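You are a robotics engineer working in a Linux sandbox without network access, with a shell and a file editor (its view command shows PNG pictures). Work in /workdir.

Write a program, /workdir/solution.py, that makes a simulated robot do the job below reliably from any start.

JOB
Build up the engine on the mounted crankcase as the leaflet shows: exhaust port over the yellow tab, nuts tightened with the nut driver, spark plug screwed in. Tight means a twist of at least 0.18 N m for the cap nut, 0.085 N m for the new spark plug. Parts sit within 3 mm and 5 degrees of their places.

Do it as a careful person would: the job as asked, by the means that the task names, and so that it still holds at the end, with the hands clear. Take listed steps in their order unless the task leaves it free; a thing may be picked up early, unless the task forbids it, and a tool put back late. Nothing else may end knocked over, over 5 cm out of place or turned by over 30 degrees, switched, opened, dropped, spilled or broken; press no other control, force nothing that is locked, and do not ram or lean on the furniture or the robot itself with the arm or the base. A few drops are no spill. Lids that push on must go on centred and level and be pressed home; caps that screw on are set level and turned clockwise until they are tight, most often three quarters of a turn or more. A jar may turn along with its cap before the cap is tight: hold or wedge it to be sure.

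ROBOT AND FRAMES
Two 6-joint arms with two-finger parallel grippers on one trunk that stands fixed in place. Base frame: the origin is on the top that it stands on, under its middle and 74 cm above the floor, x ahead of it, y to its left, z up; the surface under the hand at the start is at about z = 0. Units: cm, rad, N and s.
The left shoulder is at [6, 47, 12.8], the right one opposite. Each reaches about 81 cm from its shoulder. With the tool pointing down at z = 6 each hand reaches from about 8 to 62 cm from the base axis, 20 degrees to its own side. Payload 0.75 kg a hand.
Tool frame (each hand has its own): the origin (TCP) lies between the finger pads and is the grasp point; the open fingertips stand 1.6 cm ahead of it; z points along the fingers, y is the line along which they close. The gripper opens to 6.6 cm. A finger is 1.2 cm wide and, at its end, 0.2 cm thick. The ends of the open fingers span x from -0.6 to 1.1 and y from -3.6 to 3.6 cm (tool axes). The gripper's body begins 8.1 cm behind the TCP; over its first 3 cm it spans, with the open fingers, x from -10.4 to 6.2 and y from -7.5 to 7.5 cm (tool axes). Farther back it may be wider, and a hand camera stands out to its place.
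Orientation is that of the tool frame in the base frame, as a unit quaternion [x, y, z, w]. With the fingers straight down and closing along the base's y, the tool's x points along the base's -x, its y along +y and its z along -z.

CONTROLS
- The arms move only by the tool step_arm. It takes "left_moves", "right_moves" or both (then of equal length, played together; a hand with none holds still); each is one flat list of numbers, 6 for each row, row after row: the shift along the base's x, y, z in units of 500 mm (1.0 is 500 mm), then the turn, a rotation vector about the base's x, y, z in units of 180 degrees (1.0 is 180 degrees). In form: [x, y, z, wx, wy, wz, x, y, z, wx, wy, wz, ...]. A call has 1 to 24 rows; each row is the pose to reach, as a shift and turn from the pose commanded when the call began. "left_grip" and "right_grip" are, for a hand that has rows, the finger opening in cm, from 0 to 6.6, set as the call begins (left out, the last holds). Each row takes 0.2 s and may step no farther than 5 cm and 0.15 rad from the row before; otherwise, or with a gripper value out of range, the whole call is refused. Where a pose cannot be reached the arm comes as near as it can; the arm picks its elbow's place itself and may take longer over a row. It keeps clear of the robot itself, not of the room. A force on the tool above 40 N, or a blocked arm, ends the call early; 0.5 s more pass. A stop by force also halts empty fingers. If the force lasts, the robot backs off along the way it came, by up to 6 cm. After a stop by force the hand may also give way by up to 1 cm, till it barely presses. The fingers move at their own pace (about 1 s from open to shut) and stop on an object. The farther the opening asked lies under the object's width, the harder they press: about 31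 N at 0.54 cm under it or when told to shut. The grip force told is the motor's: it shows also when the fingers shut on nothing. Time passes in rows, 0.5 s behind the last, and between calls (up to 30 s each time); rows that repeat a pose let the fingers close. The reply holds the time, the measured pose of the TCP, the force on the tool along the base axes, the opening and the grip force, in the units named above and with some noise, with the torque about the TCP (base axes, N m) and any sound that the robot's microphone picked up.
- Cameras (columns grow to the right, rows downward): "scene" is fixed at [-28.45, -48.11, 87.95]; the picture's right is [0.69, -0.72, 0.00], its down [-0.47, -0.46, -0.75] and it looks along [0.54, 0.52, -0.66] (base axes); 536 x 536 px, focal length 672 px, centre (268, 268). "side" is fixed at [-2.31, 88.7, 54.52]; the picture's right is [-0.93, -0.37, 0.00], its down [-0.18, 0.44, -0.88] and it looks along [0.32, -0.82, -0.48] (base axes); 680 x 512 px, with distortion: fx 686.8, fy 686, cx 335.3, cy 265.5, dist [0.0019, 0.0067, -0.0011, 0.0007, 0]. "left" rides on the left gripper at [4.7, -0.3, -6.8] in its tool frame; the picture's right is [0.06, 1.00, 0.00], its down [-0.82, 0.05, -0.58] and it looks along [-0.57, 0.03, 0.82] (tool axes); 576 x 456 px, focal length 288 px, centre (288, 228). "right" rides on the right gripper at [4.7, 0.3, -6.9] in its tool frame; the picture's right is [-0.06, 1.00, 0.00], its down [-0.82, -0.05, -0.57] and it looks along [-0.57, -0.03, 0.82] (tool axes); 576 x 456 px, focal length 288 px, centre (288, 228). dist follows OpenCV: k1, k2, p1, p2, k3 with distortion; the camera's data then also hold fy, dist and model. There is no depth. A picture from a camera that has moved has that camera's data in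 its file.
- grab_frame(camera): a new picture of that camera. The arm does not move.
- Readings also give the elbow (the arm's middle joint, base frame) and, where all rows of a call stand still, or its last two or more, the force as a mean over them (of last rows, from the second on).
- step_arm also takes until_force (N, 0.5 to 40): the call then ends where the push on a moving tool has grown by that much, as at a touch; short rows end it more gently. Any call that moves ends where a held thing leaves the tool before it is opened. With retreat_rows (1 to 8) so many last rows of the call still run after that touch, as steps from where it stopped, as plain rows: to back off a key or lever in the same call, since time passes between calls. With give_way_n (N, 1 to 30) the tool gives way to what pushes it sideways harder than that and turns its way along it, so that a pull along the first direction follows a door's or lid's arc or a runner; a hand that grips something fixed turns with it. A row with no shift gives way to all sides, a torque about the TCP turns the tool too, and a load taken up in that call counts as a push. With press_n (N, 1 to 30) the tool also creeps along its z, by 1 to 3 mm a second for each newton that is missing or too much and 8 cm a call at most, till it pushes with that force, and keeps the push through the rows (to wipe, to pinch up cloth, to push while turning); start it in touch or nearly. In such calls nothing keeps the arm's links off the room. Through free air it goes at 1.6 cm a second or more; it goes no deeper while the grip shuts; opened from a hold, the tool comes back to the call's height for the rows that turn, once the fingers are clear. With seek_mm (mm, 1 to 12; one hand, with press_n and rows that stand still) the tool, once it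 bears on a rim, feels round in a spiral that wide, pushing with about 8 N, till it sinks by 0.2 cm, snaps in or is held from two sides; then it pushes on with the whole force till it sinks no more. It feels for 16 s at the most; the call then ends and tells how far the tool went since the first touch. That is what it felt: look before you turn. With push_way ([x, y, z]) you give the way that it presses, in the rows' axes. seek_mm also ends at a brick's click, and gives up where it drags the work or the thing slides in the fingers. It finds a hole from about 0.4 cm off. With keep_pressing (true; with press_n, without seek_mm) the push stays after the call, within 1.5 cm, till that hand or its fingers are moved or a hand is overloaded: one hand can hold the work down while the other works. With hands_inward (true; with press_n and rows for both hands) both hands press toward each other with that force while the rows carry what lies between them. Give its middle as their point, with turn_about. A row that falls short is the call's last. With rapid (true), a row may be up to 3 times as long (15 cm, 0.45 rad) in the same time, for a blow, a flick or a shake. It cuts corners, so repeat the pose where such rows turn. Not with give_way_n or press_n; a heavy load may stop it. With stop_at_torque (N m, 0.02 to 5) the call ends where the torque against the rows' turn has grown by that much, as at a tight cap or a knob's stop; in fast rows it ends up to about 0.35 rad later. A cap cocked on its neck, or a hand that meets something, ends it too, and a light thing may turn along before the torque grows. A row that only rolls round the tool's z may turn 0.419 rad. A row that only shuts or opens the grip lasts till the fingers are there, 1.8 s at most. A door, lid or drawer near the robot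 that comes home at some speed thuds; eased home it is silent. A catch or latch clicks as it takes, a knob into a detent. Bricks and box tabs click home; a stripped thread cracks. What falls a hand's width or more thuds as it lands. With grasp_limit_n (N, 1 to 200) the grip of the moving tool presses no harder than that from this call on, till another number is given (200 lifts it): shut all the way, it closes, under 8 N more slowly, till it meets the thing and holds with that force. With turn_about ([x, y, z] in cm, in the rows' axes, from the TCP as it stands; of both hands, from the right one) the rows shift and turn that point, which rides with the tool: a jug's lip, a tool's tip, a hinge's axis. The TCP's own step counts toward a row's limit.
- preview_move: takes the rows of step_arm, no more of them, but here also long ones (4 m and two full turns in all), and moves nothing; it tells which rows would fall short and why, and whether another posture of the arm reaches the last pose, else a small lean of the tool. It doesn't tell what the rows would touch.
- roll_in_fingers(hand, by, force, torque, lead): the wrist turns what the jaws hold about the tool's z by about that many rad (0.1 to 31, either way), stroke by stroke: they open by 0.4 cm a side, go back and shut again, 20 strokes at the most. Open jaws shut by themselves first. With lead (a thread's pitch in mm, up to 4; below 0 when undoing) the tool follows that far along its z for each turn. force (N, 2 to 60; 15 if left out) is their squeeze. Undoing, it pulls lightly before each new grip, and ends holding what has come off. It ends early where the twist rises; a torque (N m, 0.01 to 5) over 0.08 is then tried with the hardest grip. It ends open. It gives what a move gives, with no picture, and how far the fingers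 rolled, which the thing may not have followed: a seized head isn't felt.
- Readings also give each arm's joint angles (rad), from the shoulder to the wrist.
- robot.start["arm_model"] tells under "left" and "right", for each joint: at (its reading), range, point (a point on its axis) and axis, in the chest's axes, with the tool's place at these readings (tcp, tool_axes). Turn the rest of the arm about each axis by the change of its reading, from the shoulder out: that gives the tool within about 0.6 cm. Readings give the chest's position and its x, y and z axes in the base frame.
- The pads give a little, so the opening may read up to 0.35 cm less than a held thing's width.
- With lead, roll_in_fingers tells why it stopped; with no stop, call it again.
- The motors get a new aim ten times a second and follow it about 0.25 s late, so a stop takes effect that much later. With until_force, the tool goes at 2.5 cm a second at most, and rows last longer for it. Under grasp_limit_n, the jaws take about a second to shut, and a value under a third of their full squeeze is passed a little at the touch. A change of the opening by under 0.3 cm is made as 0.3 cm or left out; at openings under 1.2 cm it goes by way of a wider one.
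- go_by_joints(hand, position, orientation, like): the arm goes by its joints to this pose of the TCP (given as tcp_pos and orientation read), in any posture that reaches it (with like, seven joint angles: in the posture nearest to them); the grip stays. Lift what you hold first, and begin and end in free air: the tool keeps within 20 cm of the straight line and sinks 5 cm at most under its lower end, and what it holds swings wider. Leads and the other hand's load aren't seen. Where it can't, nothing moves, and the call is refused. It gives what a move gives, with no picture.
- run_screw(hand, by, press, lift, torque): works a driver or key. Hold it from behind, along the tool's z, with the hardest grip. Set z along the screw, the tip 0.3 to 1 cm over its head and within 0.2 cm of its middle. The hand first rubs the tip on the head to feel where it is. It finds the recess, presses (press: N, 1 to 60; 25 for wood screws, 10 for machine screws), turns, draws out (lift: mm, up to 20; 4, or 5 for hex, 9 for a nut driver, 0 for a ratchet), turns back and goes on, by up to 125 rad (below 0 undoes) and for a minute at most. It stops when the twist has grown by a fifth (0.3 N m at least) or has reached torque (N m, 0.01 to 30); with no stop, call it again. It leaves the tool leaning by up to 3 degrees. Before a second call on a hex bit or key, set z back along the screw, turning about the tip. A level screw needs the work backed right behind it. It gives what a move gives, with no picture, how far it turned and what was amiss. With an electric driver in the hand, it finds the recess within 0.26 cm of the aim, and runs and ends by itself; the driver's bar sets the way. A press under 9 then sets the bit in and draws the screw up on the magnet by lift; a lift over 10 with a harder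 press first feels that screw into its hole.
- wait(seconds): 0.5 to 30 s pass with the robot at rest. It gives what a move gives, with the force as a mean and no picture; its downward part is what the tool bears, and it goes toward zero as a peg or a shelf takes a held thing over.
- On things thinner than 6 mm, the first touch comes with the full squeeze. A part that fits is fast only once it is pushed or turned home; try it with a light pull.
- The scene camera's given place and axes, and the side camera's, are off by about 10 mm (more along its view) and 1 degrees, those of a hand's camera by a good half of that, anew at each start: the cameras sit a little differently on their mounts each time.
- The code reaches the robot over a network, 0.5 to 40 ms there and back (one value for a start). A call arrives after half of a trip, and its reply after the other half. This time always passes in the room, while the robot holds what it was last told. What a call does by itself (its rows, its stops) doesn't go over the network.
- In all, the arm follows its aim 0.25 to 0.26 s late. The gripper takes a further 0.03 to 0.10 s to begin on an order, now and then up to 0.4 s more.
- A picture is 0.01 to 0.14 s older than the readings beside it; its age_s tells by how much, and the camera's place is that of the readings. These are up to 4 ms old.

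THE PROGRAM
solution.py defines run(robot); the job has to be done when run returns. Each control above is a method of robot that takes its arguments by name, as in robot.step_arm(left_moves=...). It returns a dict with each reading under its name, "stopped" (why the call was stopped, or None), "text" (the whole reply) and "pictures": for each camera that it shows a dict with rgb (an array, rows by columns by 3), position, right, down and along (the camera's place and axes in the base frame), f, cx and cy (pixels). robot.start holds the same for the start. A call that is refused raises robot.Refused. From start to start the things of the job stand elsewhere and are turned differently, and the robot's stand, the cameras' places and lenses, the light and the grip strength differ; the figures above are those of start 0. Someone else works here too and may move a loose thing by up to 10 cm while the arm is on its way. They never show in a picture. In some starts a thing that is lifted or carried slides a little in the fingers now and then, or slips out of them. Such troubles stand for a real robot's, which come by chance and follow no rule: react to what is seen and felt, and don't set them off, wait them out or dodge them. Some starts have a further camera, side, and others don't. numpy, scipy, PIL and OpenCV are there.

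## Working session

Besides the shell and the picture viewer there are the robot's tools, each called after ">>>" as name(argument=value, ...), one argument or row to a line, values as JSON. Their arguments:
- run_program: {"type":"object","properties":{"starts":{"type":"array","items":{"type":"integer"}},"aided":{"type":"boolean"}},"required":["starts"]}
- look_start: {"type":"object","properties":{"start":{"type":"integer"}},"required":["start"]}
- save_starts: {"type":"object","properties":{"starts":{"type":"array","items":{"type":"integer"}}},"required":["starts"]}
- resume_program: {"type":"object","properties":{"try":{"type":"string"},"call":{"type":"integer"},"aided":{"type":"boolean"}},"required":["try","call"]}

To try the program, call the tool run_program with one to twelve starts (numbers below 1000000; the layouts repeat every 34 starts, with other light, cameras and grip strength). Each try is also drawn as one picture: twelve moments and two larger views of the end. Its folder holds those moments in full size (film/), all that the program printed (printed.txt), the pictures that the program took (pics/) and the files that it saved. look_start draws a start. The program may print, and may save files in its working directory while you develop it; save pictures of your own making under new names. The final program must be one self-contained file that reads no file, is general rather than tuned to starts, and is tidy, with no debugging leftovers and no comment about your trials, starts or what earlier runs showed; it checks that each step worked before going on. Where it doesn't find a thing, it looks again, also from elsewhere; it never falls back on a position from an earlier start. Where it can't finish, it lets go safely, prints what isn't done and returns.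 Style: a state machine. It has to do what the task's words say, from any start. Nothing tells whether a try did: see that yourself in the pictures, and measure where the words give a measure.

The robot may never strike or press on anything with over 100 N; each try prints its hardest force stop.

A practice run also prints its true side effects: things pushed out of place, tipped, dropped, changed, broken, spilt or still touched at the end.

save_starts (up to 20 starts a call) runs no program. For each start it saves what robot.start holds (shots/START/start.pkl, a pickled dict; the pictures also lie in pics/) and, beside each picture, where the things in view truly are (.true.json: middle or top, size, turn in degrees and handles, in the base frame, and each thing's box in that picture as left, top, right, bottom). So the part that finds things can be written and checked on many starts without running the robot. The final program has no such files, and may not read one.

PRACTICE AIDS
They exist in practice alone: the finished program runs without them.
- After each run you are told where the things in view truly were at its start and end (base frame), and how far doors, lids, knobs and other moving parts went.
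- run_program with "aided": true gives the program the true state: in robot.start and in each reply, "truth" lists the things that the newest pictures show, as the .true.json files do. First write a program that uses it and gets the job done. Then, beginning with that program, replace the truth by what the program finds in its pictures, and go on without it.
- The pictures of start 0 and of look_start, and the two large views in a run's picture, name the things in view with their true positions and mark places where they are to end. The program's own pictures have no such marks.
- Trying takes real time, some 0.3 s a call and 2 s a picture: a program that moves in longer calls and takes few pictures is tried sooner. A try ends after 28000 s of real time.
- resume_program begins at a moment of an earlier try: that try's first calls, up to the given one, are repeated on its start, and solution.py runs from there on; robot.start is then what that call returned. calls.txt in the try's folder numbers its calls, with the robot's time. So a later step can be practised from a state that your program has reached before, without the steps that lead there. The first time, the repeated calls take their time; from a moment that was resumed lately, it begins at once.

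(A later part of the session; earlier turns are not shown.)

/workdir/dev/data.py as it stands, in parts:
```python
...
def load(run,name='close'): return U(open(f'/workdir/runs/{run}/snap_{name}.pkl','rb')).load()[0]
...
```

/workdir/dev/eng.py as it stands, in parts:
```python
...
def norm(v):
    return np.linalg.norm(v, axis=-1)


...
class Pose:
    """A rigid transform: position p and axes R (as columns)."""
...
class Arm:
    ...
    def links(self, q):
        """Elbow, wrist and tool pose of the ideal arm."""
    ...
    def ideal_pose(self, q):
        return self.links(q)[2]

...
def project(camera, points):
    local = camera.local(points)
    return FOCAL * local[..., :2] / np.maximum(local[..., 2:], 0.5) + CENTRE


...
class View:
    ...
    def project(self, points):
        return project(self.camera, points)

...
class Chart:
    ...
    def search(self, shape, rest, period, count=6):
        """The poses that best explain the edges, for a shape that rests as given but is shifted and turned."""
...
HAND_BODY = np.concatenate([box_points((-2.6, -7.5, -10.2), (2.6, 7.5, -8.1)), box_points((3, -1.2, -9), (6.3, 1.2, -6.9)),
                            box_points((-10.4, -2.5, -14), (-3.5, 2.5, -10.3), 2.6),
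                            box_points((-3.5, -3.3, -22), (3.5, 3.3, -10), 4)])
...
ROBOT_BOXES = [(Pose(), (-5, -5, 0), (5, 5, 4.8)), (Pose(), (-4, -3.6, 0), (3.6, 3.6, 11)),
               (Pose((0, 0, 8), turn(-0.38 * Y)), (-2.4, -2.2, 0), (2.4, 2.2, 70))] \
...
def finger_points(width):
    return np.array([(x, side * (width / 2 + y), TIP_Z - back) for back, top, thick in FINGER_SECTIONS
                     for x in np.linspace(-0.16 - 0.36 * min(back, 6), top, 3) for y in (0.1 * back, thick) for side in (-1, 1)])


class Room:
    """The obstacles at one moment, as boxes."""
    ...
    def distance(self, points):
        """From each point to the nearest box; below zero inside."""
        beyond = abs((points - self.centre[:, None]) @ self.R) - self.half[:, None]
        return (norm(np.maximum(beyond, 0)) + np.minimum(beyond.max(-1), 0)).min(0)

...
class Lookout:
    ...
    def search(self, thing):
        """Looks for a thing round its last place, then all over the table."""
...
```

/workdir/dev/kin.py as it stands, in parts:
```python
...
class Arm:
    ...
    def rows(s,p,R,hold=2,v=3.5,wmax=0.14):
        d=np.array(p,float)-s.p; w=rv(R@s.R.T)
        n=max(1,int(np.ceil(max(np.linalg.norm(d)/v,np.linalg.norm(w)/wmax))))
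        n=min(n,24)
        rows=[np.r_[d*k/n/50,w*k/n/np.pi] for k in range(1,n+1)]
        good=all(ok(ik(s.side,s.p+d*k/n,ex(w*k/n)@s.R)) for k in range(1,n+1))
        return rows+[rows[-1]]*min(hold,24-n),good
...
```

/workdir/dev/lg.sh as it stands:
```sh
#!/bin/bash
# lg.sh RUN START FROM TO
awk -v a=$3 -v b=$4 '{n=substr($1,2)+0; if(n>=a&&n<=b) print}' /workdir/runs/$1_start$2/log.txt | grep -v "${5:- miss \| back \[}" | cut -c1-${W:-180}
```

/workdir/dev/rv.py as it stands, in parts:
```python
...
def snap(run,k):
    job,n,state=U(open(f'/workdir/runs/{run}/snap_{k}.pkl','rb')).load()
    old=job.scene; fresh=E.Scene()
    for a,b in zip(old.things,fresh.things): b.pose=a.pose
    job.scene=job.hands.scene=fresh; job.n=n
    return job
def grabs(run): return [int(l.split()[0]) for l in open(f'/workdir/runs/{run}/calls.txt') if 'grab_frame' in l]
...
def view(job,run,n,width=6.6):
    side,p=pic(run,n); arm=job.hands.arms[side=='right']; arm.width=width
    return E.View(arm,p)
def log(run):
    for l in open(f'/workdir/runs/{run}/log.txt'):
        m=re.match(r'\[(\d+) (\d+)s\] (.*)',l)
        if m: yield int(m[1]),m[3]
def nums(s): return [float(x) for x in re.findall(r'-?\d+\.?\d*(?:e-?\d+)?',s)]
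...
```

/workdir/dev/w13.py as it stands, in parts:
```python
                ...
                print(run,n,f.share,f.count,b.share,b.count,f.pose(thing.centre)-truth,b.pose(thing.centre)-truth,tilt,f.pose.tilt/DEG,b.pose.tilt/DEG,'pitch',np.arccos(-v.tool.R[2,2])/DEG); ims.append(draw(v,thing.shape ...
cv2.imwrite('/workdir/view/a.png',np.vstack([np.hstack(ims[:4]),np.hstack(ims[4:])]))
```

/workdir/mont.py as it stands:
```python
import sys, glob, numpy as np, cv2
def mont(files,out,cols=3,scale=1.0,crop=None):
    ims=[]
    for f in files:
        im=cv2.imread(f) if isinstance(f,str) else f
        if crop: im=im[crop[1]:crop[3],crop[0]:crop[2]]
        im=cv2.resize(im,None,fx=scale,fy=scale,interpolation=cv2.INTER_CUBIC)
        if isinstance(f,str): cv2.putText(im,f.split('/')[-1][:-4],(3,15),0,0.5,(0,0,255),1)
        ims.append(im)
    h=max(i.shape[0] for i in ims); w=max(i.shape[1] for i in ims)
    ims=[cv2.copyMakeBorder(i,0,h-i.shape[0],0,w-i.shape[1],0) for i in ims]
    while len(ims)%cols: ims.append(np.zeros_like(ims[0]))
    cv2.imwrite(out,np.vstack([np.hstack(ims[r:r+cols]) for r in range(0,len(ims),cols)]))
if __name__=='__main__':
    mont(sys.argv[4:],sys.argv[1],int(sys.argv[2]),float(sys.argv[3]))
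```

```bash
cd /workdir/dev; cat > w15.py <<'EOF'
from rv import *
import collections
out=pickle.load(open('/workdir/runs/019_start30/map.pkl','rb'))
job=snap('018_start30',0); R=Room(ROBOT_BOXES)
print([ (o[2].round(1).tolist(),o[3][28:120]) for o in out if 'at its end' in o[3]][:5])
D=[]
for side,zone,q,text in out:
    if 'at its end' in text: continue
    arm=job.hands.arms[side=='right']; t=arm.ideal_pose(q); el,wr,_=arm.links(q)
    short=float(re.search(r'short by (\S+) cm',text)[1]) if 'short by' in text else 0
    first=int(re.search(r'row (\d+)',text)[1]) if 'short by' in text else 0
    D.append((zone,side,short,first,R.distance(t(finger_points(6.6))).min(),R.distance(t(HAND_BODY)).min(),R.distance(np.linspace(wr,el,8)[:6]).min(),q,t,text))
pickle.dump([(d[0],d[1],d[2],d[3],d[7]) for d in D],open('/tmp/map.pkl','wb'))
for zone in('base','trunk'):
    for lo in range(0,8):
        S=[d for d in D if d[0]==zone and lo<=min(d[4],d[5])<lo+1]; B=[d for d in D if d[0]==zone and lo<=d[5]<lo+1]
        print(zone,lo,'any',len(S),sum(d[3]>0 for d in S),'body',len(B),sum(d[3]>0 for d in B))
for d in sorted(D,key=lambda d:d[0]):
    if d[3]: print(d[0],d[1][0],d[2],d[3],'f %.1f b %.1f fore %.1f'%d[4:7],d[7],d[8].p.round(0),'' if "robot's body" in d[9] else d[9][30:120])
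EOF
python3 w15.py | cut -c1-600
```

```text
[([1.6, -0.4, 2.5, 0.0, 1.0, -1.7], ' row 17, 18, 19, 20, 21, 22 (row 17: joint 6 at its end (1 is at the shoulder); short by 0.5'), ([0.8, -0.4, 2.5, 0.0, 1.0, -2.7], ' row 17, 18, 19, 20, 21, 22 (row 17: joint 6 at its end (1 is at the shoulder); short by 0.2'), ([0.5, 0.1, 2.2, 0.2, 1.3, -2.8], ' row 18, 19, 20, 21, 22 (row 18: joint 6 at its end (1 is at the shoulder); short by 0.1 cm '), ([1.4, -0.3, 2.5, 0.0, 1.0, -2.8], ' row 14, 15, 16, 17, 18, 19, 20, 21, 22 (row 14: joint 6 at its end (1 is at the shoulder); '), ([1.4, 0.2, 1.8, 0.0, 1.1, -1.9], ' row 17, 18, 19, 20, 21, 22 (row 17: 
base 0 any 39 26 body 29 18
base 1 any 41 18 body 28 16
base 2 any 42 8 body 35 12
base 3 any 44 2 body 34 3
base 4 any 28 1 body 25 1
base 5 any 24 0 body 22 3
base 6 any 24 0 body 29 1
base 7 any 6 0 body 13 0
trunk 0 any 30 5 body 17 5
trunk 1 any 26 1 body 18 1
trunk 2 any 30 2 body 23 1
trunk 3 any 30 3 body 17 1
trunk 4 any 28 1 body 25 1
trunk 5 any 23 3 body 21 0
trunk 6 any 22 1 body 22 3
trunk 7 any 10 0 body 19 0
base r 1.1 21 f 2.3 b 1.7 fore 7.6 [-0.06 -0.5   2.85  0.28  0.6  -0.86] [ 23. -45.   2.] 
base r 1.2 21 f 2.1 b 2.6 fore 11.4 [ 1.59 -0.34  2.7   0.    0.78 -0.94] [  6. -30.   2.] 
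base r 0.5 21 f 2.5 b 3.0 fore 14.6 [ 0.57  0.07  2.45 -0.45  1.6   2.84] [ 20. -49.   8.] 
base r 1.2 20 f 1.6 b 0.0 fore 10.8 [0.51 0.13 2.64 0.75 1.31 0.29] [  8. -31.   4.] 
base r 0.7 22 f 1.4 b 1.9 fore 11.9 [ 0.28 -0.35  2.67  0.35  0.85 -1.81] [ 21. -37.   3.] 
base r 1.7 22 f 2.3 b 0.2 fore 14.1 [ 0.57 -0.49  2.58  0.09  1.3   0.32] [ 15. -39.   8.] 
base r 0.9 19 f 0.5 b 0.9 fore 11.5 [ 0.32 -0.34  2.68 -0.25  0.98 -0.77] [ 21. -47.   3.] 
base r 0.8 20 f 1.5 b 3.4 fore 14.5 [-0.35  0.14  2.5   0.43  1.5   0.23] [ 18. -42.   5.] 
base r 1.0 22 f 1.3 b 1.5 fore 12.1 [ 0.94 -0.17  2.58  0.39  1.14  0.53] [  8. -32.   4.] 
base r 1.2 22 f 2.7 b 0.1 fore 9.8 [ 1.47 -0.07  2.74 -1.03  1.25  2.68] [ 23. -37.   6.] 
base r 0.4 20 f 0.3 b 4.4 fore 15.6 [ 1.42  0.11  2.49 -0.47  1.52  2.87] [ 17. -38.   6.] 
base r 0.5 20 f 1.1 b 1.3 fore 10.3 [-0.12 -0.5   2.76  0.    0.89  0.37] [ 20. -49.   3.] 
base r 1.1 22 f 2.2 b 1.5 fore 13.8 [ 1.65 -0.44  2.62 -0.24  1.12  2.29] [  9. -32.   6.] 
base r 0.9 22 f 2.2 b 1.6 fore 11.3 [ 1.28 -0.05  2.66 -0.84  1.07 -0.56] [ 23. -37.   3.] 
base r 1.5 19 f 0.4 b 5.1 fore 15.4 [-0.29  0.1   2.47  0.36  1.31  0.27] [ 20. -44.   3.] 
base r 0.9 22 f 0.4 b 2.5 fore 13.6 [ 1.    0.27  2.49 -0.69  1.33  2.87] [ 23. -43.   2.] 
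base r 0.7 21 f 2.2 b 1.2 fore 10.3 [0.13 0.11 2.73 1.12 1.16 0.32] [ 17. -29.   3.] 
base r 0.7 22 f 1.8 b 0.1 fore 10.8 [ 0.09 -0.59  2.75  0.29  0.86  1.96] [ 22. -41.   5.] 
base r 1.5 22 f 3.5 b 2.2 fore 7.3 [ 1.55 -0.49  2.86  0.12  0.52 -0.32] [  5. -30.   1.] 
base r 0.9 22 f 1.6 b 2.6 fore 10.6 [ 0.71  0.2   2.62  0.9   1.24 -2.85] [  6. -28.   3.] 
base r 0.4 21 f 2.8 b 0.1 fore 9.7 [ 1.38 -0.02  2.74 -1.02  1.24 -0.42] [ 24. -39.   6.] 
base r 1.2 22 f 3.3 b 1.5 fore 10.3 [0.49 0.09 2.66 0.95 1.25 0.37] [ 10. -28.   5.] 
base r 1.2 22 f 2.1 b 2.1 fore 10.9 [ 0.87 -0.    2.61 -0.71  1.14  2.65] [ 24. -44.   3.] 
base r 0.4 19 f 1.4 b 0.6 fore 12.0 [ 1.19 -0.46  2.67 -0.14  1.16  2.68] [ 13. -37.   5.] 
base r 0.7 19 f 1.7 b 2.3 fore 13.9 [ 0.13 -0.24  2.59 -0.26  1.27  2.76] [ 18. -50.   5.] 
base l 0.4 20 f 2.3 b 2.9 fore 13.6 [-0.32  0.06  2.55  0.61  1.46 -2.8 ] [19. 39.  6.] 
base l 1.1 22 f 0.6 b 1.7 fore 11.0 [ 0.54 -0.37  2.67 -0.    0.84 -0.78] [21. 38.  3.] 
base l 0.7 22 f 0.7 b 0.1 fore 12.7 [ 0.8  -0.57  2.63 -0.    1.08  2.12] [17. 36.  7.] 
base l 1.3 21 f 3.3 b 9.3 fore 19.3 [0.05 0.25 2.29 0.25 1.63 0.16] [19. 41.  6.] 
base l 1.0 22 f 0.9 b 1.8 fore 12.5 [ 1.61 -0.09  2.64 -0.7   1.19  2.61] [17. 34.  4.] 
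base l 0.9 21 f 1.8 b 1.0 fore 8.4 [ 1.02 -0.38  2.76  0.38  0.74 -1.65] [10. 31.  2.] 
base l 1.6 19 f 0.8 b 1.7 fore 12.2 [-0.43 -0.19  2.61  0.38  1.15 -2.62] [20. 46.  4.] 
base l 0.4 22 f 2.9 b 2.9 fore 12.3 [ 1.76 -0.36  2.66 -0.32  0.92  1.99] [ 8. 30.  4.] 
base l 0.5 18 f 0.6 b 2.6 fore 12.4 [-0.42 -0.31  2.62  0.09  1.08  0.25] [19. 51.  4.] 
base l 0.8 22 f 3.5 b 1.5 fore 7.5 [ 2.11 -0.23  2.78 -0.94  1.04  2.46] [11. 29.  4.] 
base l 1.7 22 f 1.4 b 0.1 fore 13.3 [ 0.47 -0.54  2.63 -0.26  1.17 -1.06] [20. 45.  8.] 
base l 1.3 22 f 2.8 b 1.2 fore 9.8 [ 0.43 -0.09  2.7   0.91  1.04 -2.54] [14. 29.  3.] 
base l 1.7 22 f 2.7 b 0.3 fore 6.0 [ 0.05 -0.6   2.91 -0.06  0.58  0.16] [21. 47.  1.] 
base l 0.9 22 f 2.5 b 2.0 fore 13.8 [-0.39 -0.3   2.57  0.4   1.26  0.64] [21. 45.  7.] 
base l 0.7 21 f 1.3 b 3.4 fore 15.0 [ 0.96 -0.24  2.49 -0.3   1.35 -0.48] [19. 39.  7.] 
base l 0.4 19 f 2.2 b 5.8 fore 16.5 [-0.17  0.03  2.45  0.29  1.42  0.25] [19. 44.  5.] 
base l 0.5 21 f 1.4 b 0.8 fore 11.8 [ 0.6  -0.46  2.65 -0.    0.95  1.2 ] [20. 38.  5.] 
base l 1.0 19 f 1.2 b 1.9 fore 9.0 [-0.64  0.14  2.7   0.88  1.23 -2.87] [22. 41.  3.] 
base l 1.2 21 f 1.5 b 3.5 fore 13.4 [-0.4  -0.08  2.56  0.37  1.11  0.47] [22. 47.  2.] 
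base l 0.5 22 f 2.1 b 0.9 fore 12.3 [ 0.42 -0.06  2.6   0.66  1.22 -2.63] [13. 31.  4.] 
base l 1.7 21 f 1.7 b 1.9 fore 11.3 [ 1.48 -0.37  2.71 -0.    0.81  1.27] [ 7. 31.  2.] 
base l 0.7 22 f 2.0 b 0.6 fore 13.7 [ 0.2  -0.61  2.65 -0.29  1.11  1.69] [21. 49.  8.] 
base l 0.7 22 f 3.9 b 5.4 fore 16.3 [-0.24  0.09  2.44  0.53  1.57 -2.8 ] [20. 40.  8.] 
base l 0.5 18 f 0.4 b 0.9 fore 11.9 [ 0.96 -0.19  2.6  -0.39  1.15  2.61] [19. 40.  4.] 
base l 1.4 22 f 3.1 b 0.8 fore 9.6 [ 0.41 -0.1   2.71  0.93  1.03  0.61] [14. 29.  3.] 
base l 1.1 21 f 2.6 b 1.4 fore 9.9 [ 1.94 -0.36  2.73 -0.63  0.98  2.19] [10. 31.  4.] 
base l 1.3 21 f 0.2 b 0.2 fore 12.8 [ 1.29 -0.17  2.61 -0.6   1.32 -0.54] [20. 39.  6.] 
base l 0.4 22 f 0.7 b 2.4 fore 12.7 [-1.09  0.25  2.55  0.84  1.26 -2.85] [25. 52.  2.] 
base l 0.8 18 f 0.1 b 0.0 fore 10.0 [ 0.13 -0.47  2.76 -0.    0.85  1.79] [20. 45.  2.] 
base l 0.9 22 f 4.7 b 6.8 fore 17.7 [-0.43 -0.    2.34  0.23  1.56  0.24] [21. 49.  8.] 
trunk r 1.1 15 f 6.6 b 12.9 fore 25.5 [1.17 0.66 1.18 0.77 1.5  1.26] [13.  4. 11.] ow 15, 16, 17, 18, 19, 20, 21, 22 (row 15: the arm would meet the other arm; short by 1.1 
trunk r 1.2 8 f 5.4 b 6.2 fore 14.6 [1.43 1.03 0.57 0.   1.54 1.73] [14. 11.  2.] ow 8, 9, 10, 11, 12, 13, 14, 15, 16, 17, 18, 19, 20, 21, 22 (row 8: the arm would meet the
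trunk r 0.9 12 f 5.1 b 9.4 fore 21.2 [ 1.31  0.76  0.95  0.46  1.69 -2.07] [11.  4.  9.] ow 12, 13, 14, 15, 16, 17, 18, 19, 20, 21, 22 (row 12: the arm would meet the other arm; s
trunk r 0.8 15 f 3.6 b 9.8 fore 22.6 [1.19 0.74 1.2  0.67 2.02 0.73] [10. -6. 10.] ow 15, 16, 17, 18 (row 15: the arm would meet the other arm; short by 0.8 cm and 0.052 rad
trunk r 1.2 11 f 2.6 b 10.0 fore 19.9 [ 1.24  0.92  0.91  0.92  1.82 -2.05] [7. 4. 8.] ow 11, 12, 13, 14, 15, 16, 17, 18, 19, 20, 21, 22 (row 11: the arm would meet the other ar
trunk r 1.3 19 f 6.0 b 0.6 fore 3.4 [ 1.67  0.81  1.1  -0.83  1.24  1.72] [14. 10.  5.] 
trunk r 1.9 10 f 3.9 b 3.3 fore 12.3 [ 1.44  1.06  0.64 -0.22  1.93 -0.45] [16.  2.  1.] ow 10, 11, 12, 13, 14, 15, 16, 17, 18, 19, 20, 21, 22 (row 10: the arm would meet the othe
trunk l 2.0 18 f 6.2 b 4.7 fore 8.7 [ 1.61  0.89  0.67 -0.52  1.59 -1.56] [ 14. -10.  10.] w 18 (row 18: the arm is stretched; short by 2.0 cm and 6.074 rad; another posture of the 
trunk l 0.7 14 f 5.3 b 0.7 fore 5.1 [ 1.94  0.6   1.63 -0.22  1.94 -0.21] [-1. 19.  6.] 
trunk l 1.4 22 f 7.4 b 0.1 fore 10.7 [ 1.66  0.15  1.83 -0.07  1.42 -0.27] [ 4. 14. 10.] 
trunk l 1.6 15 f 3.5 b 6.5 fore 17.4 [ 2.01  0.06  2.23 -0.72  0.76 -1.49] [-0. 12.  5.] 
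trunk l 1.0 15 f 1.7 b 1.5 fore 8.5 [ 1.98  0.29  1.84 -0.67  1.49 -0.84] [ 4. 12. 10.] 
trunk l 1.5 17 f 2.1 b 2.4 fore 11.2 [ 1.88  0.16  2.03 -0.31  0.99 -1.32] [ 0. 12.  5.] 
trunk l 1.5 20 f 0.7 b 0.0 fore 12.9 [ 1.64  0.08  1.95  0.19  0.91 -0.72] [ 0.  8. 10.] 
trunk l 0.4 15 f 5.1 b 6.1 fore 15.5 [ 1.53  0.17  2.5  -2.32  0.68 -0.4 ] [17.  8.  5.] w 15 (row 15: the arm can't take that pose from this posture; short by 0.4 cm and 0.89 rad
trunk l 2.0 18 f 5.2 b 0.5 fore 3.7 [ 1.67  0.85  1.01 -0.81  1.36 -1.37] [ 15. -10.   5.] w 18, 19, 20, 21, 22 (row 18: the arm is stretched; short by 2.0 cm and 5.445 rad; another
```

```bash
cd /workdir/dev; cat > w16.py <<'EOF'
from rv import *
job=snap('018_start30',0)
D=[d for d in pickle.load(open('/tmp/map.pkl','rb')) if d[0]=='base']
T=[];Yy=[]
for zone,side,short,first,q in D:
    arm=job.hands.arms[side=='right']; t=arm.ideal_pose(q); T.append(Pose(t.p-arm.shoulder*(1,1,0),t.R)); Yy.append(first>0)
Yy=np.array(Yy); print(len(Yy),Yy.sum())
def seg(P,z0,z1): return np.hypot(norm(P[...,:2]),P[...,2]-np.clip(P[...,2],z0,z1))
def score(m):
    thr=m[Yy].max(); o=np.argsort(m); err=np.min([ (Yy&(m>x)).sum()+(~Yy&(m<=x)).sum() for x in m]); return err,(m[~Yy]<thr).sum(),thr
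sets={'fing6.6':finger_points(6.6),'fing2':finger_points(2),'body':HAND_BODY,'all':np.r_[finger_points(6.6),HAND_BODY],'axis':np.outer(np.linspace(-12,1.6,8),Z),'axis0':np.outer(np.linspace(-5,1.6,8),Z),'tcp':np.zeros((1,3)),'axis6':np.outer(np.linspace(-8,-2,8),Z)}
for name,P in sets.items():
    W=np.array([t(P) for t in T])
    for z0,z1 in((0,0),(0,4),(0,8),(0,13),(0,16),(4,13),(8,13)):
        print(name,z0,z1,'err %d lost %d thr %.1f'%score(seg(W,z0,z1).min(1)),end=' | ')
    print()
EOF
python3 w16.py | cut -c1-330
```

```text
248 55
fing6.6 0 0 err 20 lost 39 thr 14.2 | fing6.6 0 4 err 18 lost 51 thr 13.5 | fing6.6 0 8 err 27 lost 70 thr 13.5 | fing6.6 0 13 err 29 lost 72 thr 13.5 | fing6.6 0 16 err 29 lost 72 thr 13.5 | fing6.6 4 13 err 29 lost 72 thr 13.5 | fing6.6 8 13 err 29 lost 82 thr 13.8 | 
fing2 0 0 err 32 lost 34 thr 15.5 | fing2 0 4 err 33 lost 59 thr 15.2 | fing2 0 8 err 33 lost 77 thr 15.2 | fing2 0 13 err 35 lost 80 thr 15.2 | fing2 0 16 err 35 lost 80 thr 15.2 | fing2 4 13 err 34 lost 80 thr 15.2 | fing2 8 13 err 32 lost 79 thr 15.2 | 
body 0 0 err 38 lost 177 thr 22.1 | body 0 4 err 40 lost 170 thr 19.5 | body 0 8 err 40 lost 164 thr 17.5 | body 0 13 err 43 lost 158 thr 16.3 | body 0 16 err 44 lost 158 thr 16.2 | body 4 13 err 43 lost 158 thr 16.3 | body 8 13 err 43 lost 158 thr 16.3 | 
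all 0 0 err 21 lost 31 thr 13.7 | all 0 4 err 21 lost 33 thr 12.3 | all 0 8 err 31 lost 59 thr 11.8 | all 0 13 err 39 lost 80 thr 11.8 | all 0 16 err 41 lost 80 thr 11.8 | all 4 13 err 39 lost 79 thr 11.8 | all 8 13 err 40 lost 81 thr 11.9 | 
axis 0 0 err 46 lost 93 thr 19.8 | axis 0 4 err 44 lost 94 thr 19.2 | axis 0 8 err 42 lost 106 thr 19.2 | axis 0 13 err 44 lost 114 thr 19.2 | axis 0 16 err 44 lost 115 thr 19.2 | axis 4 13 err 44 lost 112 thr 19.2 | axis 8 13 err 42 lost 113 thr 19.4 | 
axis0 0 0 err 46 lost 93 thr 19.9 | axis0 0 4 err 44 lost 92 thr 19.2 | axis0 0 8 err 44 lost 99 thr 19.2 | axis0 0 13 err 43 lost 101 thr 19.2 | axis0 0 16 err 43 lost 101 thr 19.2 | axis0 4 13 err 42 lost 99 thr 19.2 | axis0 8 13 err 39 lost 101 thr 19.5 | 
tcp 0 0 err 41 lost 121 thr 21.2 | tcp 0 4 err 42 lost 126 thr 20.9 | tcp 0 8 err 42 lost 128 thr 20.9 | tcp 0 13 err 42 lost 128 thr 20.9 | tcp 0 16 err 42 lost 128 thr 20.9 | tcp 4 13 err 42 lost 128 thr 20.9 | tcp 8 13 err 39 lost 131 thr 21.4 | 
axis6 0 0 err 38 lost 61 thr 19.8 | axis6 0 4 err 32 lost 74 thr 19.2 | axis6 0 8 err 38 lost 89 thr 19.2 | axis6 0 13 err 39 lost 93 thr 19.2 | axis6 0 16 err 39 lost 93 thr 19.2 | axis6 4 13 err 39 lost 93 thr 19.2 | axis6 8 13 err 39 lost 96 thr 19.4 | 
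```

```bash
cd /workdir/dev; cat >> w16.py <<'EOF'
print()
arm=job.hands.arms[1]
Q=[([0.08,-0.31,2.51,0.24,1.28,-2.54],6.6),([0.35,-0.33,2.62,0.13,1.05,0.59],2.2),([0.22,-0.3,2.49,0.18,1.28,-1.93],6.6),([0.33,-0.38,2.62,0.14,1.08,0.66],2.2),([0.73,-0.44,2.61,0.03,1.02,0.85],2.2)]
for q,w in Q:
    t=arm.ideal_pose(np.array(q)); t=Pose(t.p-arm.shoulder*(1,1,0),t.R)
    print(t.p,[round(seg(t(P),0,4).min(),1) for P in(finger_points(w),finger_points(6.6),HAND_BODY)],[round(seg(t(P),0,0).min(),1) for P in(finger_points(w),finger_points(6.6),HAND_BODY)])
from scipy.optimize import differential_evolution
W=np.array([t(sets['all']) for t in T]); nf=len(finger_points(6.6))
def boxd(P,h,z1): b=np.stack([abs(P[...,0])-h,abs(P[...,1])-h,P[...,2]-z1],-1); return norm(np.maximum(b,0))+np.minimum(b.max(-1),0)
def cyl(P,r,z1): b=np.stack([norm(P[...,:2])-r,P[...,2]-z1],-1); return norm(np.maximum(b,0))+np.minimum(b.max(-1),0)
for name,f in(('box',boxd),('cyl',cyl)):
    res=[]
    for h in np.arange(0,13,1.5):
        for z1 in(0,1.5,3,4.5,6,8,10,13):
            d=f(W,h,z1); mf,mb=d[:,:nf].min(1),d[:,nf:].min(1)
            for off in(-3,-2,-1,0,1,2,3): res.append((*score(np.minimum(mf,mb+off)),h,z1,off))
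    print(name,sorted(res)[:3],sorted(res,key=lambda r:r[1])[:3])
EOF
python3 w16.py | tail -8 | sed 's/np.float64//g; s/np.int64//g' | cut -c1-600
```

```text
[14.1   5.69  7.15] [(12.0), (12.0), (15.9)] [(13.3), (13.3), (19.0)]
[13.02  7.14  3.89] [(11.8), (10.7), (13.3)] [(13.3), (11.9), (16.1)]
[13.93  6.62  7.17] [(12.0), (12.0), (16.5)] [(13.3), (13.3), (19.7)]
[12.96  7.04  4.76] [(11.9), (10.6), (13.3)] [(13.5), (11.9), (16.3)]
[11.93 11.36  5.64] [(13.2), (11.9), (14.0)] [(15.3), (13.9), (17.1)]
box [((12), (33), (8.83811083037049), (3.0), 4.5, 1), ((12), (36), (7.3310276976196445), (4.5), 4.5, 1), ((14), (24), (10.853805356889513), (1.5), 3, 1)] [((18), (21), (12.986063623020767), (0.0), 1.5, 2), ((18), (21), (10.853805356889513), (1.5), 3, 2), ((17), (23), (12.986063623020767), (0.0), 1.5, 1)]
cyl [((14), (19), (1.7214672823858073), (10.5), 6, 0), ((14), (21), (-0.04099470502964131), (12.0), 8, 0), ((14), (38), (3.8900600038751456), (9.0), 6, 2)] [((14), (19), (1.7214672823858073), (10.5), 6, 0), ((18), (19), (-0.3146380723363249), (12.0), 8, -1), ((18), (21), (12.986063623020769), (0.0), 1.5, 2)]
```

```bash
cd /workdir/dev; cat > w17.py <<'EOF'
from rv import *
for run in sorted(r.split('/')[-1] for r in glob.glob('/workdir/runs/01[5678]_*')):
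    if not os.path.exists(f'/workdir/runs/{run}/log.txt'): continue
    L=list(log(run)); st=''
    for i,(n,l) in enumerate(L):
        if l.startswith('=='): st=l.split()[1]
        if l.startswith('confirm') and 'stand' not in l:
            name=l[8:l.index(' 0.')] if ' 0.' in l else l[8:20]; v=nums(l[8+len(name):])
            T=[x for _,x in L[max(0,i-4):i] if 'truth' in x]
            d=norm(np.array(nums(T[-1])[:3])-nums(T[-1])[-3:]) if T else -1
            if v[0]<.52 or d>1: print(run,n,st,name,'share %.2f count %.0f'%tuple(v[:2]),'off %.1f'%d,'z',nums(T[-1])[-1] if T else '', 'tilt',nums(T[-1])[-4] if T else '')
EOF
python3 w17.py
```

```text
017_start0 167 take head share 0.06 count 14 off 5.4 z 1.27 tilt 0.0
017_start0 172 find head share 0.09 count 20 off 5.4 z 1.27 tilt 0.0
017_start0 487 put nut driver share 0.45 count 86 off 0.6 z 24.16 tilt 4.0
017_start0 491 take nut driver share 0.36 count 121 off 0.7 z 24.86 tilt 0.0
017_start0 497 find nut driver share 0.34 count 135 off 0.7 z 24.86 tilt 0.0
017_start0 545 search nut driver share 0.37 count 145 off 17.5 z 7.76 tilt 3.0
017_start0 588 search nut driver share 0.33 count 139 off 17.5 z 7.74 tilt 3.0
017_start1 77 find base gasket 1.0 236.0 tint 1.0 [ share 0.07 count -0 off 0.4 z 1.51 tilt 0.0
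017_start10 71 find base gasket 1.0 236.0 tint 1.0 [0.02 share 0.02 count 0 off 0.3 z 1.48 tilt 0.0
017_start10 73 take base gasket 1.0 236.0 tint 1.0 [-0.03  share 0.02 count -0 off 0.3 z 1.55 tilt 0.0
017_start10 258 take cap nut 1 share 0.57 count 108 off 1.3 z 19.38 tilt 0.0
017_start10 271 find cap nut 1 share 0.49 count 186 off 1.3 z 19.36 tilt 0.0
017_start10 274 take cap nut 1 share 0.51 count 109 off 1.2 z 19.29 tilt 0.0
017_start10 286 find cap nut 1 share 0.46 count 148 off 1.3 z 19.3 tilt 0.0
017_start10 289 take cap nut 1 share 0.64 count 122 off 1.2 z 19.23 tilt 0.0
017_start10 301 find cap nut 1 share 0.47 count 150 off 1.3 z 19.24 tilt 0.0
017_start10 304 take cap nut 1 share 0.59 count 126 off 1.2 z 19.23 tilt 0.0
017_start10 349 put spark plug share 0.46 count 112 off 0.3 z 20.38 tilt 0.0
017_start11 656 put nut driver share 0.21 count 59 off 1.5 z 8.4 tilt 28.0
017_start11 659 find nut driver share 0.15 count 58 off 1.5 z 8.4 tilt 28.0
017_start11 669 search nut driver share 0.07 count 27 off 5.8 z 6.91 tilt 109.0
017_start11 709 search nut driver share 0.35 count 154 off -1.0 z  tilt 
017_start11 752 search nut driver share 0.35 count 151 off -1.0 z  tilt 
017_start11 795 search nut driver share 0.25 count 98 off -1.0 z  tilt 
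017_start13 649 put nut driver share 0.32 count 74 off 14.0 z 8.49 tilt 90.0
017_start13 652 find nut driver share 0.14 count 59 off 14.0 z 8.49 tilt 90.0
017_start13 693 search nut driver share 0.38 count 161 off -1.0 z  tilt 
017_start13 738 search nut driver share 0.30 count 129 off -1.0 z  tilt 
017_start13 783 search nut driver share 0.29 count 120 off -1.0 z  tilt 
017_start13 828 search nut driver share 0.31 count 127 off -1.0 z  tilt 
017_start2 80 find base gasket 1.0 236.0 tint 1.0 [0.05 share 0.02 count 0 off 0.2 z 1.54 tilt 0.0
017_start2 262 search cap nut 1 share 0.41 count 256 off 9.0 z 1.46 tilt 0.0
017_start2 308 search cap nut 1 share 0.32 count 196 off 34.5 z 0.65 tilt 0.0
017_start2 374 search cap nut 1 share 0.36 count 217 off 34.5 z 0.65 tilt 0.0
017_start2 440 search cap nut 1 share 0.34 count 206 off 34.5 z 0.65 tilt 0.0
017_start22 111 find barrel 1.0 213.0 tint share 0.53 count 0 off 1.1 z 2.48 tilt 0.0
017_start22 538 put nut driver share 0.17 count 27 off 30.8 z 24.01 tilt 90.0
017_start22 541 find nut driver share 0.10 count 41 off 30.8 z 24.01 tilt 90.0
017_start22 556 search nut driver share 0.08 count 34 off 17.1 z 6.91 tilt 90.0
017_start22 595 search nut driver share 0.31 count 128 off 44.9 z 6.95 tilt 90.0
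017_start22 636 search nut driver share 0.28 count 110 off 44.9 z 6.91 tilt 90.0
017_start22 677 search nut driver share 0.30 count 123 off 44.9 z 6.96 tilt 90.0
017_start22 718 search nut driver share 0.29 count 118 off 45.0 z 6.9 tilt 90.0
017_start23 206 find cap nut 1 share 0.27 count 196 off 8.3 z 1.43 tilt 0.0
017_start23 346 search cap nut 2 share 0.24 count 179 off 12.4 z 1.45 tilt 180.0
017_start23 364 search cap nut 2 share 0.47 count 201 off 13.6 z 1.52 tilt 0.0
017_start23 376 find cap nut 2 share 0.44 count 272 off 11.6 z 1.45 tilt 0.0
017_start31 327 search cap nut 3 share 0.47 count 191 off 11.4 z 1.52 tilt 0.0
017_start31 331 take cap nut 3 share 0.14 count 18 off 14.2 z 1.51 tilt 0.0
017_start31 341 find cap nut 3 share 0.36 count 195 off 15.2 z 1.44 tilt 0.0
017_start31 366 search cap nut 3 share 0.34 count 261 off 15.3 z 1.44 tilt 0.0
017_start5 362 find nut driver share 0.74 count 278 off 1.0 z 8.46 tilt 0.0
017_start5 365 take nut driver share 0.82 count 267 off 1.1 z 8.51 tilt 0.0
017_start5 685 put nut driver share 0.77 count 253 off 1.3 z 8.51 tilt 0.0
018_start12 110 find barrel share 0.10 count 23 off 5.1 z 2.68 tilt 0.0
018_start14 77 find base gasket 1.0 236.0 tint 1.0 [-0.03  share 0.09 count 0 off 0.2 z 1.48 tilt 0.0
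018_start14 321 find cap nut 3 share 0.40 count 296 off 0.1 z 0.66 tilt 90.0
018_start14 411 take cap nut 3 share 0.34 count 70 off 0.1 z 0.66 tilt 90.0
018_start14 429 take cap nut 3 share 0.42 count 86 off 0.1 z 0.7 tilt 90.0
018_start18 75 find base gasket 1.0 236.0 tint 1.0 [ share 0.00 count -0 off 0.3 z 1.54 tilt 0.0
018_start18 1517 find nut driver share 0.22 count 81 off 5.9 z 6.9 tilt 90.0
018_start3 81 find base gasket 1.0 236.0 tint 1.0 [ share 0.03 count -0 off 0.7 z 1.51 tilt 0.0
018_start30 99 put base gasket share 0.47 count 97 off 0.2 z 9.81 tilt 0.0
018_start32 169 find head gasket share 0.18 count 42 off 4.6 z 0.07 tilt 10.0
018_start32 347 put cap nut 3 share 0.48 count 80 off 0.3 z 18.04 tilt 0.0
018_start32 400 take cap nut 4 share 0.51 count 94 off 0.3 z 0.65 tilt 180.0
018_start32 435 take cap nut 4 share 0.50 count 99 off 0.4 z 0.65 tilt 90.0
018_start4 328 find nut driver share 0.75 count 283 off 1.1 z 8.43 tilt 0.0
018_start4 331 take nut driver share 0.73 count 236 off 1.1 z 8.51 tilt 0.0
018_start4 1366 put nut driver share 0.80 count 261 off 1.1 z 8.47 tilt 0.0
018_start6 164 put barrel share 0.88 count 207 off 1.1 z 12.59 tilt 0.0
018_start6 993 put nut driver share 0.87 count 281 off 1.6 z 8.47 tilt 0.0
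018_start7 242 take cap nut 2 share 0.43 count 81 off 0.3 z 0.78 tilt 0.0
018_start9 81 find base gasket 1.0 236.0 tint 1.0 [-0.04 -0.12  share 0.04 count 0 off 0.6 z 1.49 tilt 0.0
018_start9 142 put barrel share 0.87 count 203 off 1.2 z 12.59 tilt 0.0
018_start9 470 put nut driver share 0.26 count 66 off -1.0 z  tilt 
018_start9 473 find nut driver share 0.30 count 120 off 37.0 z 24.23 tilt 90.0
018_start9 485 search nut driver share 0.32 count 138 off 25.4 z 2.16 tilt 90.0
```

```bash
cd /workdir/dev; W=220 ./lg.sh 018 14 283 345 | grep -v "anchor\|probe"; W=260 ./lg.sh 018 12 149 163;  W=260 ./lg.sh 018 32 153 170; W=200 ./lg.sh 018 32 355 412 | grep -v "anchor\|probe"
```

```text
[284 459s]    truth [24.7, -8.2, 0.7] [0.0, 1.3] yaw -146.0 tilt 90 mine [24.7  -8.14  0.65]
[289 469s]    truth [24.7, -8.2, 0.7] [0.0, 1.3] yaw -146.0 tilt 90 mine [24.7  -8.14  0.65]
[289 469s] hollow [np.float64(0.2735798966811485), np.float64(0.3942254783317429)]
[289 469s] confirm cap nut 3 0.683 513.23 tint 0.0 [-0.02  0.02  0.03] [-0.3  -0.29 -0.51]
[289 469s] == decide start cap nut 3
[289 469s] off seat [ -4.7  -12.87 -16.65] [-76.68 -48.09   2.88]
[289 469s] == take start cap nut 3
[289 469s] plan right 1.839 1.45 1.0 tilts 0.39 0.0 False
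[295 496s]    truth [24.7, -8.2, 0.7] [0.0, 1.3] yaw -146.0 tilt 90 mine [24.69 -8.12  0.67]
[295 496s] confirm cap nut 3 0.713 148.914 tint 0.0 [0.01 0.03 0.01] [ 0.06 -0.2   1.99]
[298 500s] gripped 1.39 1.45 [0.   0.05 0.03]
[300 501s]    truth [24.6, -8.2, 2.6] [1.9, 3.2] yaw -144.0 tilt 90 mine [24.62 -8.17  2.6 ]
[300 501s] in hand [-0.03  0.01  0.  ] [-0.01 -3.28  0.07] 0.762 48.783 1.39
[300 501s] == put start cap nut 3
[300 501s] carry 0.177
[305 513s]    truth [17.9, -6.1, 2.7] [2.1, 3.4] yaw -46.0 tilt 90 mine [17.93 -6.07  2.78]
[305 513s] in hand [ 0.08 -0.   -0.  ] [-0.02 12.51  0.06] 0.653 38.5 1.39
[309 517s] released [0.03 0.05 0.07]
[311 521s] == find start cap nut 3
[314 527s]    truth [18.2, -6.1, 0.7] [0.0, 1.3] yaw -46.0 tilt 90 mine [18.   -6.    0.65]
[316 530s]    truth [18.2, -6.1, 0.7] [0.0, 1.3] yaw -46.0 tilt 90 mine [18.   -6.    0.65]
[316 530s] located cap nut 3 0.471 0.544
[318 533s]    truth [18.2, -6.1, 0.7] [0.0, 1.3] yaw -46.0 tilt 90 mine [18.1  -6.09  0.66]
[321 540s]    truth [18.2, -6.1, 0.7] [0.0, 1.3] yaw -46.0 tilt 90 mine [18.1  -6.09  0.66]
[321 540s] hollow [np.float64(-1.1777761336548809), np.float64(0.3922721387566474)]
[321 540s] confirm cap nut 3 0.397 295.594 tint 0.0 [ 0.06  0.03 -0.06] [ 0.12 -0.11  0.55]
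[321 540s] == search start cap nut 3
[323 542s]    truth [18.2, -6.1, 0.7] [0.0, 1.3] yaw -46.0 tilt 90 mine [18.1  -6.09  0.66]
[325 545s]    truth [18.2, -6.1, 0.7] [0.0, 1.3] yaw -46.0 tilt 90 mine [18.1  -6.09  0.66]
[328 551s]    truth [18.2, -6.1, 0.7] [0.0, 1.3] yaw -46.0 tilt 90 mine [18.1  -6.09  0.66]
[328 551s] lead 0.736 [18.1  -6.09  0.  ]
[328 551s] lead 0.228 [ 32.26 -19.65   1.6 ]
[330 557s]    truth [18.2, -6.1, 0.7] [0.0, 1.3] yaw -46.0 tilt 90 mine [18.1  -6.09  0.72]
[332 560s]    truth [18.2, -6.1, 0.7] [0.0, 1.3] yaw -46.0 tilt 90 mine [18.1  -6.09  0.72]
[332 560s] located cap nut 3 0.51 0.581
[334 565s]    truth [18.2, -6.1, 0.7] [0.0, 1.3] yaw -46.0 tilt 90 mine [18.33 -5.87  0.67]
[337 571s]    truth [18.2, -6.1, 0.7] [0.0, 1.3] yaw -46.0 tilt 90 mine [18.33 -5.87  0.67]
[337 571s] hollow [np.float64(-0.6993888272539481), np.float64(1.2071711178468958)]
[337 571s] confirm cap nut 3 0.582 434.537 tint 0.0 [-0.01 -0.01 -0.01] [ 0.38 -0.4  -0.41]
[337 571s] == decide start cap nut 3
[337 571s] off seat [-11.98 -10.55 -16.66] [-63.42  63.36  -0.27]
[337 571s] == take start cap nut 3
[337 571s] plan left 1.006 1.45 1.0 tilts 0.599 0.0 False
[345 606s]    truth [18.2, -6.1, 0.7] [0.0, 1.3] yaw -46.0 tilt 90 mine [18.33 -5.89  0.67]
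[345 606s] confirm cap nut 3 0.805 144.811 tint 0.0 [-0.02  0.01 -0.01] [-0.25 -1.08 -0.84]
[149 281s]    truth [34.7, 19.7, 1.6] [1.5, 1.7] yaw -90.0 tilt 0 mine [34.44 19.89  1.55]
[149 281s] confirm head gasket 0.96 222.732 tint 1.0 [ 0.01  0.03 -0.01] [ 0.13 -0.22  0.18]
[149 281s] == decide fit the head gasket
[149 281s] off seat [  7.66  22.75 -13.8 ] [-0.15  0.01  0.14]
[149 281s] == take fit the head gasket
[149 281s] plan left 0.533 5.9 0.0 tilts 14.77 15.239 True
[151 284s]    truth [34.7, 19.7, 1.6] [1.5, 1.7] yaw -90.0 tilt 0 mine [34.45 19.92  1.53]
[151 284s] confirm head gasket 0.968 224.462 tint 1.0 [-0.01 -0.01  0.01] [ 0.02 -0.01 -0.26]
[154 288s] gripped 5.82 5.9 [0.08 0.01 0.11]
[156 289s]    truth [34.6, 19.8, 3.5] [3.5, 3.6] yaw -90.0 tilt 0 mine [34.39 19.94  3.5 ]
[156 289s] in hand [-0.02  0.01  0.02] [ 0.1  -0.    0.01] 0.956 199.862 5.88
[156 289s] == put fit the head gasket
[156 289s] carry 0.438
[157 291s]   > step_arm {} | stopped in row 1 (left hand): the held thing left the tool; the commanded pose is now the measured one | stopped in row 1 (left hand): the held thing left the tool; the commanded pose is now the measured one
[157 291s] TROUBLE the left arm was stopped on its way
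[157 291s] == recover fit the head gasket
[158 292s]    anchor [ 0.01 -0.05 -0.01] [ 0.01 -0.2  -0.03]
[159 293s]    anchor [-0.17  0.01 -0.08] [0.03 0.28 0.11]
[161 296s] == find fit the head gasket
[163 298s]    truth [34.6, 19.7, 1.6] [1.5, 1.7] yaw -90.0 tilt 0 mine [34.44 19.9   1.54]
[163 298s] confirm head gasket 0.971 225.364 tint 1.0 [-0.01 -0.02  0.  ] [ 0.11 -0.19  0.15]
[163 298s] == decide fit the head gasket
[163 298s] off seat [  7.63  22.72 -13.79] [-0.02 -0.2   0.03]
[163 298s] == take fit the head gasket
[163 298s] plan left 0.508 5.9 0.0 tilts 14.567 15.239 True
[153 278s]    truth [35.9, 9.1, 1.6] [1.5, 1.7] yaw -98.0 tilt 0 mine [35.98  8.96  1.53]
[153 278s] confirm head gasket 0.964 223.761 tint 1.0 [ 0.04 -0.11 -0.01] [ 0.05 -0.12 -0.48]
[153 278s] == decide fit the head gasket
[153 278s] off seat [  8.84  12.13 -13.81] [-0.05 -0.15 -8.04]
[153 278s] == take fit the head gasket
[153 278s] plan left 0.531 5.9 0.0 tilts 14.86 14.875 True
[156 284s]    truth [35.9, 9.1, 1.6] [1.5, 1.7] yaw -98.0 tilt 0 mine [36.02  8.86  1.52]
[156 284s] confirm head gasket 0.94 218.175 tint 0.749 [-0.   -0.04 -0.01] [ 0.34  0.76 -0.43]
[160 289s] gripped 5.83 5.9 [-0.03 -0.12  0.11]
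[162 291s]    truth [35.9, 9.3, 3.6] [3.5, 3.6] yaw -99.0 tilt 0 mine [36.    8.99  3.49]
[162 291s] in hand [ 0.02  0.   -0.04] [-0.44  0.35  0.06] 0.938 195.0 5.83
[162 291s] == put fit the head gasket
[162 291s] carry 0.459
[163 293s]   > step_arm {} | stopped in row 6 (left hand): the held thing left the tool; the commanded pose is now the measured one | heard: thud stopped in row 6 (left hand): the held thing left the tool; the commanded pose is now the measured one
[163 293s] TROUBLE the left arm was stopped on its way
[163 293s] == recover fit the head gasket
[164 294s]    anchor [ 0.08  0.   -0.01] [ 0.16 -0.01  0.02]
[165 295s]    anchor [-0.3  -0.04  0.09] [-0.03 -0.23 -0.05]
[166 298s] == find fit the head gasket
[169 303s]    truth [34.9, 13.2, 1.3] [0.6, 2.0] yaw -81.0 tilt 10 mine [36.03  8.9   0.07]
[169 303s] confirm head gasket 0.182 42.141 tint 0.85 [-0.14 -0.08 -0.01] [ 0.01  0.04 -1.37]
[169 303s] == search fit the head gasket
[355 561s]    truth [18.8, 3.4, 0.7] [0.0, 1.5] yaw -24.0 tilt 180 mine [18.88  3.24  0.72]
[355 561s] located cap nut 4 0.714 0.79
[355 561s] hollow [np.float64(0.9053412404506307)]
[355 561s] confirm cap nut 4 0.787 276.15 tint 0.0 [-0.  0.  0.] [-0.12 -0.42  0.21]
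[355 561s] == decide start cap nut 4
[355 561s] off seat [-10.39   8.64 -15.88] [ 82.93 159.15   0.33]
[355 561s] == take start cap nut 4
[355 561s] plan left 4.589 1.5 1.2 tilts 45.371 45.0 False
[357 595s]    regain [ 0.    0.13  0.24 -1.88 -0.13  1.84]
[359 597s]    regain [ 0.    0.02  0.   -1.83  0.    1.86]
[361 598s]    truth [18.8, 3.4, 0.7] [0.0, 1.5] yaw -24.0 tilt 180 mine [18.93  3.2   0.7 ]
[361 598s] confirm cap nut 4 0.81 148.258 tint 0.0 [-0.07  0.06  0.01] [-0.66 -0.19  0.53]
[367 605s] gripped 1.39 1.5 [-0.18 -0.08  0.12]
[369 606s]    truth [18.8, 3.5, 2.8] [2.1, 3.6] yaw -24.0 tilt 179 mine [18.88  3.28  2.82]
[369 606s] in hand [-0.04 -0.   -0.01] [-0.02  1.54 -0.01] 0.857 102.811 1.39
[369 606s] == put start cap nut 4
[369 606s] carry 1.629
[374 615s]    truth [17.8, 15.2, 2.3] [1.5, 3.1] yaw 38.0 tilt 92 mine [17.97 14.98  2.5 ]
[374 615s] in hand [ 0.05  0.01 -0.04] [21.79 -0.35 20.75] 0.828 81.142 1.21
[374 615s] TROUBLE the cap nut 4 can't be put in its place as it is held
[374 615s] == recover start cap nut 4
[378 617s]    truth [17.9, 15.2, 2.7] [1.9, 3.5] yaw 36.0 tilt 92 mine [18.02 15.03  2.99]
[378 617s] in hand [-0.    0.01 -0.01] [ 0.03 -0.53  0.01] 0.89 87.247 1.21
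[378 617s] == set_down start cap nut 4
[378 617s] == put start cap nut 4
[378 617s] carry 2.409
[382 624s]    truth [19.1, 3.3, 2.3] [1.6, 3.1] yaw -24.0 tilt 178 mine [18.89  3.22  2.64]
[382 624s] in hand [ 0.21 -0.02 -0.17] [-0.03  0.03 -0.05] 0.646 58.828 1.21
[386 628s] released [ 0.07 -0.15  0.24]
[388 632s] == find start cap nut 4
[391 636s]    truth [19.4, 3.1, 0.7] [0.0, 1.5] yaw -24.0 tilt 180 mine [18.87  3.25  0.71]
[395 642s]    truth [19.4, 3.1, 0.7] [0.0, 1.5] yaw -24.0 tilt 180 mine [18.87  3.25  0.71]
[395 642s] located cap nut 4 0.683 0.759
[395 642s] hollow [np.float64(0.857374525881802)]
[395 642s] confirm cap nut 4 0.757 269.56 tint 0.0 [-0.   -0.   -0.01] [-0.21 -0.25 -0.03]
[395 642s] == decide start cap nut 4
[395 642s] off seat [ -9.77   8.25 -15.93] [137.85 115.03   0.21]
[395 642s] == take start cap nut 4
[395 642s] plan right 7.563 1.5 1.2 tilts 45.261 45.0 False
[400 684s]    truth [19.4, 3.1, 0.7] [0.0, 1.5] yaw -24.0 tilt 180 mine [19.55  2.81  0.65]
[400 684s] confirm cap nut 4 0.509 94.115 tint 0.0 [-0.06 -0.02  0.02] [0.07 0.72 0.5 ]
[403 688s] gripped 1.39 1.5 [0.03 0.04 0.01]
[405 689s]    truth [19.3, 3.0, 2.8] [2.1, 3.6] yaw -24.0 tilt 180 mine [19.34  2.67  2.79]
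[405 689s] in hand [ 0.05 -0.   -0.03] [ 0.   11.69  0.03] 0.874 102.222 1.39
[405 689s] == put start cap nut 4
[405 689s] carry 32.433
[408 695s]    truth [14.8, -5.6, 2.3] [1.2, 3.4] yaw 20.0 tilt 102 mine [14.96 -6.02  2.64]
[408 695s] in hand [-0.09  0.    0.03] [  0.03 -13.84   0.01] 0.807 92.016 1.39
[408 695s] carry 64.85
[411 700s]    truth [14.8, -5.7, 2.6] [1.6, 3.6] yaw -3.0 tilt 88 mine [14.95 -5.98  2.71]
[411 700s] in hand [-0.17 -0.    0.15] [-0.    7.24 -0.04] 0.64 77.456 1.39
```

```bash
cd /workdir/dev; cat > w18.py <<'EOF'
from rv import *
run='018_start14'; job=snap(run,0); nut=job.scene.nuts[0]; rows=[]
G=grabs(run)
for last,c in((289,(24.7,-8.14)),(321,(18.2,-6)),(337,(18.2,-6)),(373,(18.1,-3.06)),(407,(18.05,0.04))):
    ns=G[G.index(last)-3:G.index(last)+1]; row=[]
    for n in ns:
        v=view(job,run,n); u=v.project(np.r_[c,.65]); half=32; scale=5
        M=np.array([[scale,0,scale*(half-u[0])],[0,scale,scale*(half-u[1])]])
        row.append(cv2.warpAffine(v.rgb[...,::-1],M,(2*half*scale,)*2,flags=cv2.INTER_CUBIC))
    rows.append(np.vstack(row))
cv2.imwrite('/workdir/view/a.png',np.hstack(rows))
EOF
python3 w18.py
```

```text
(no output)
```

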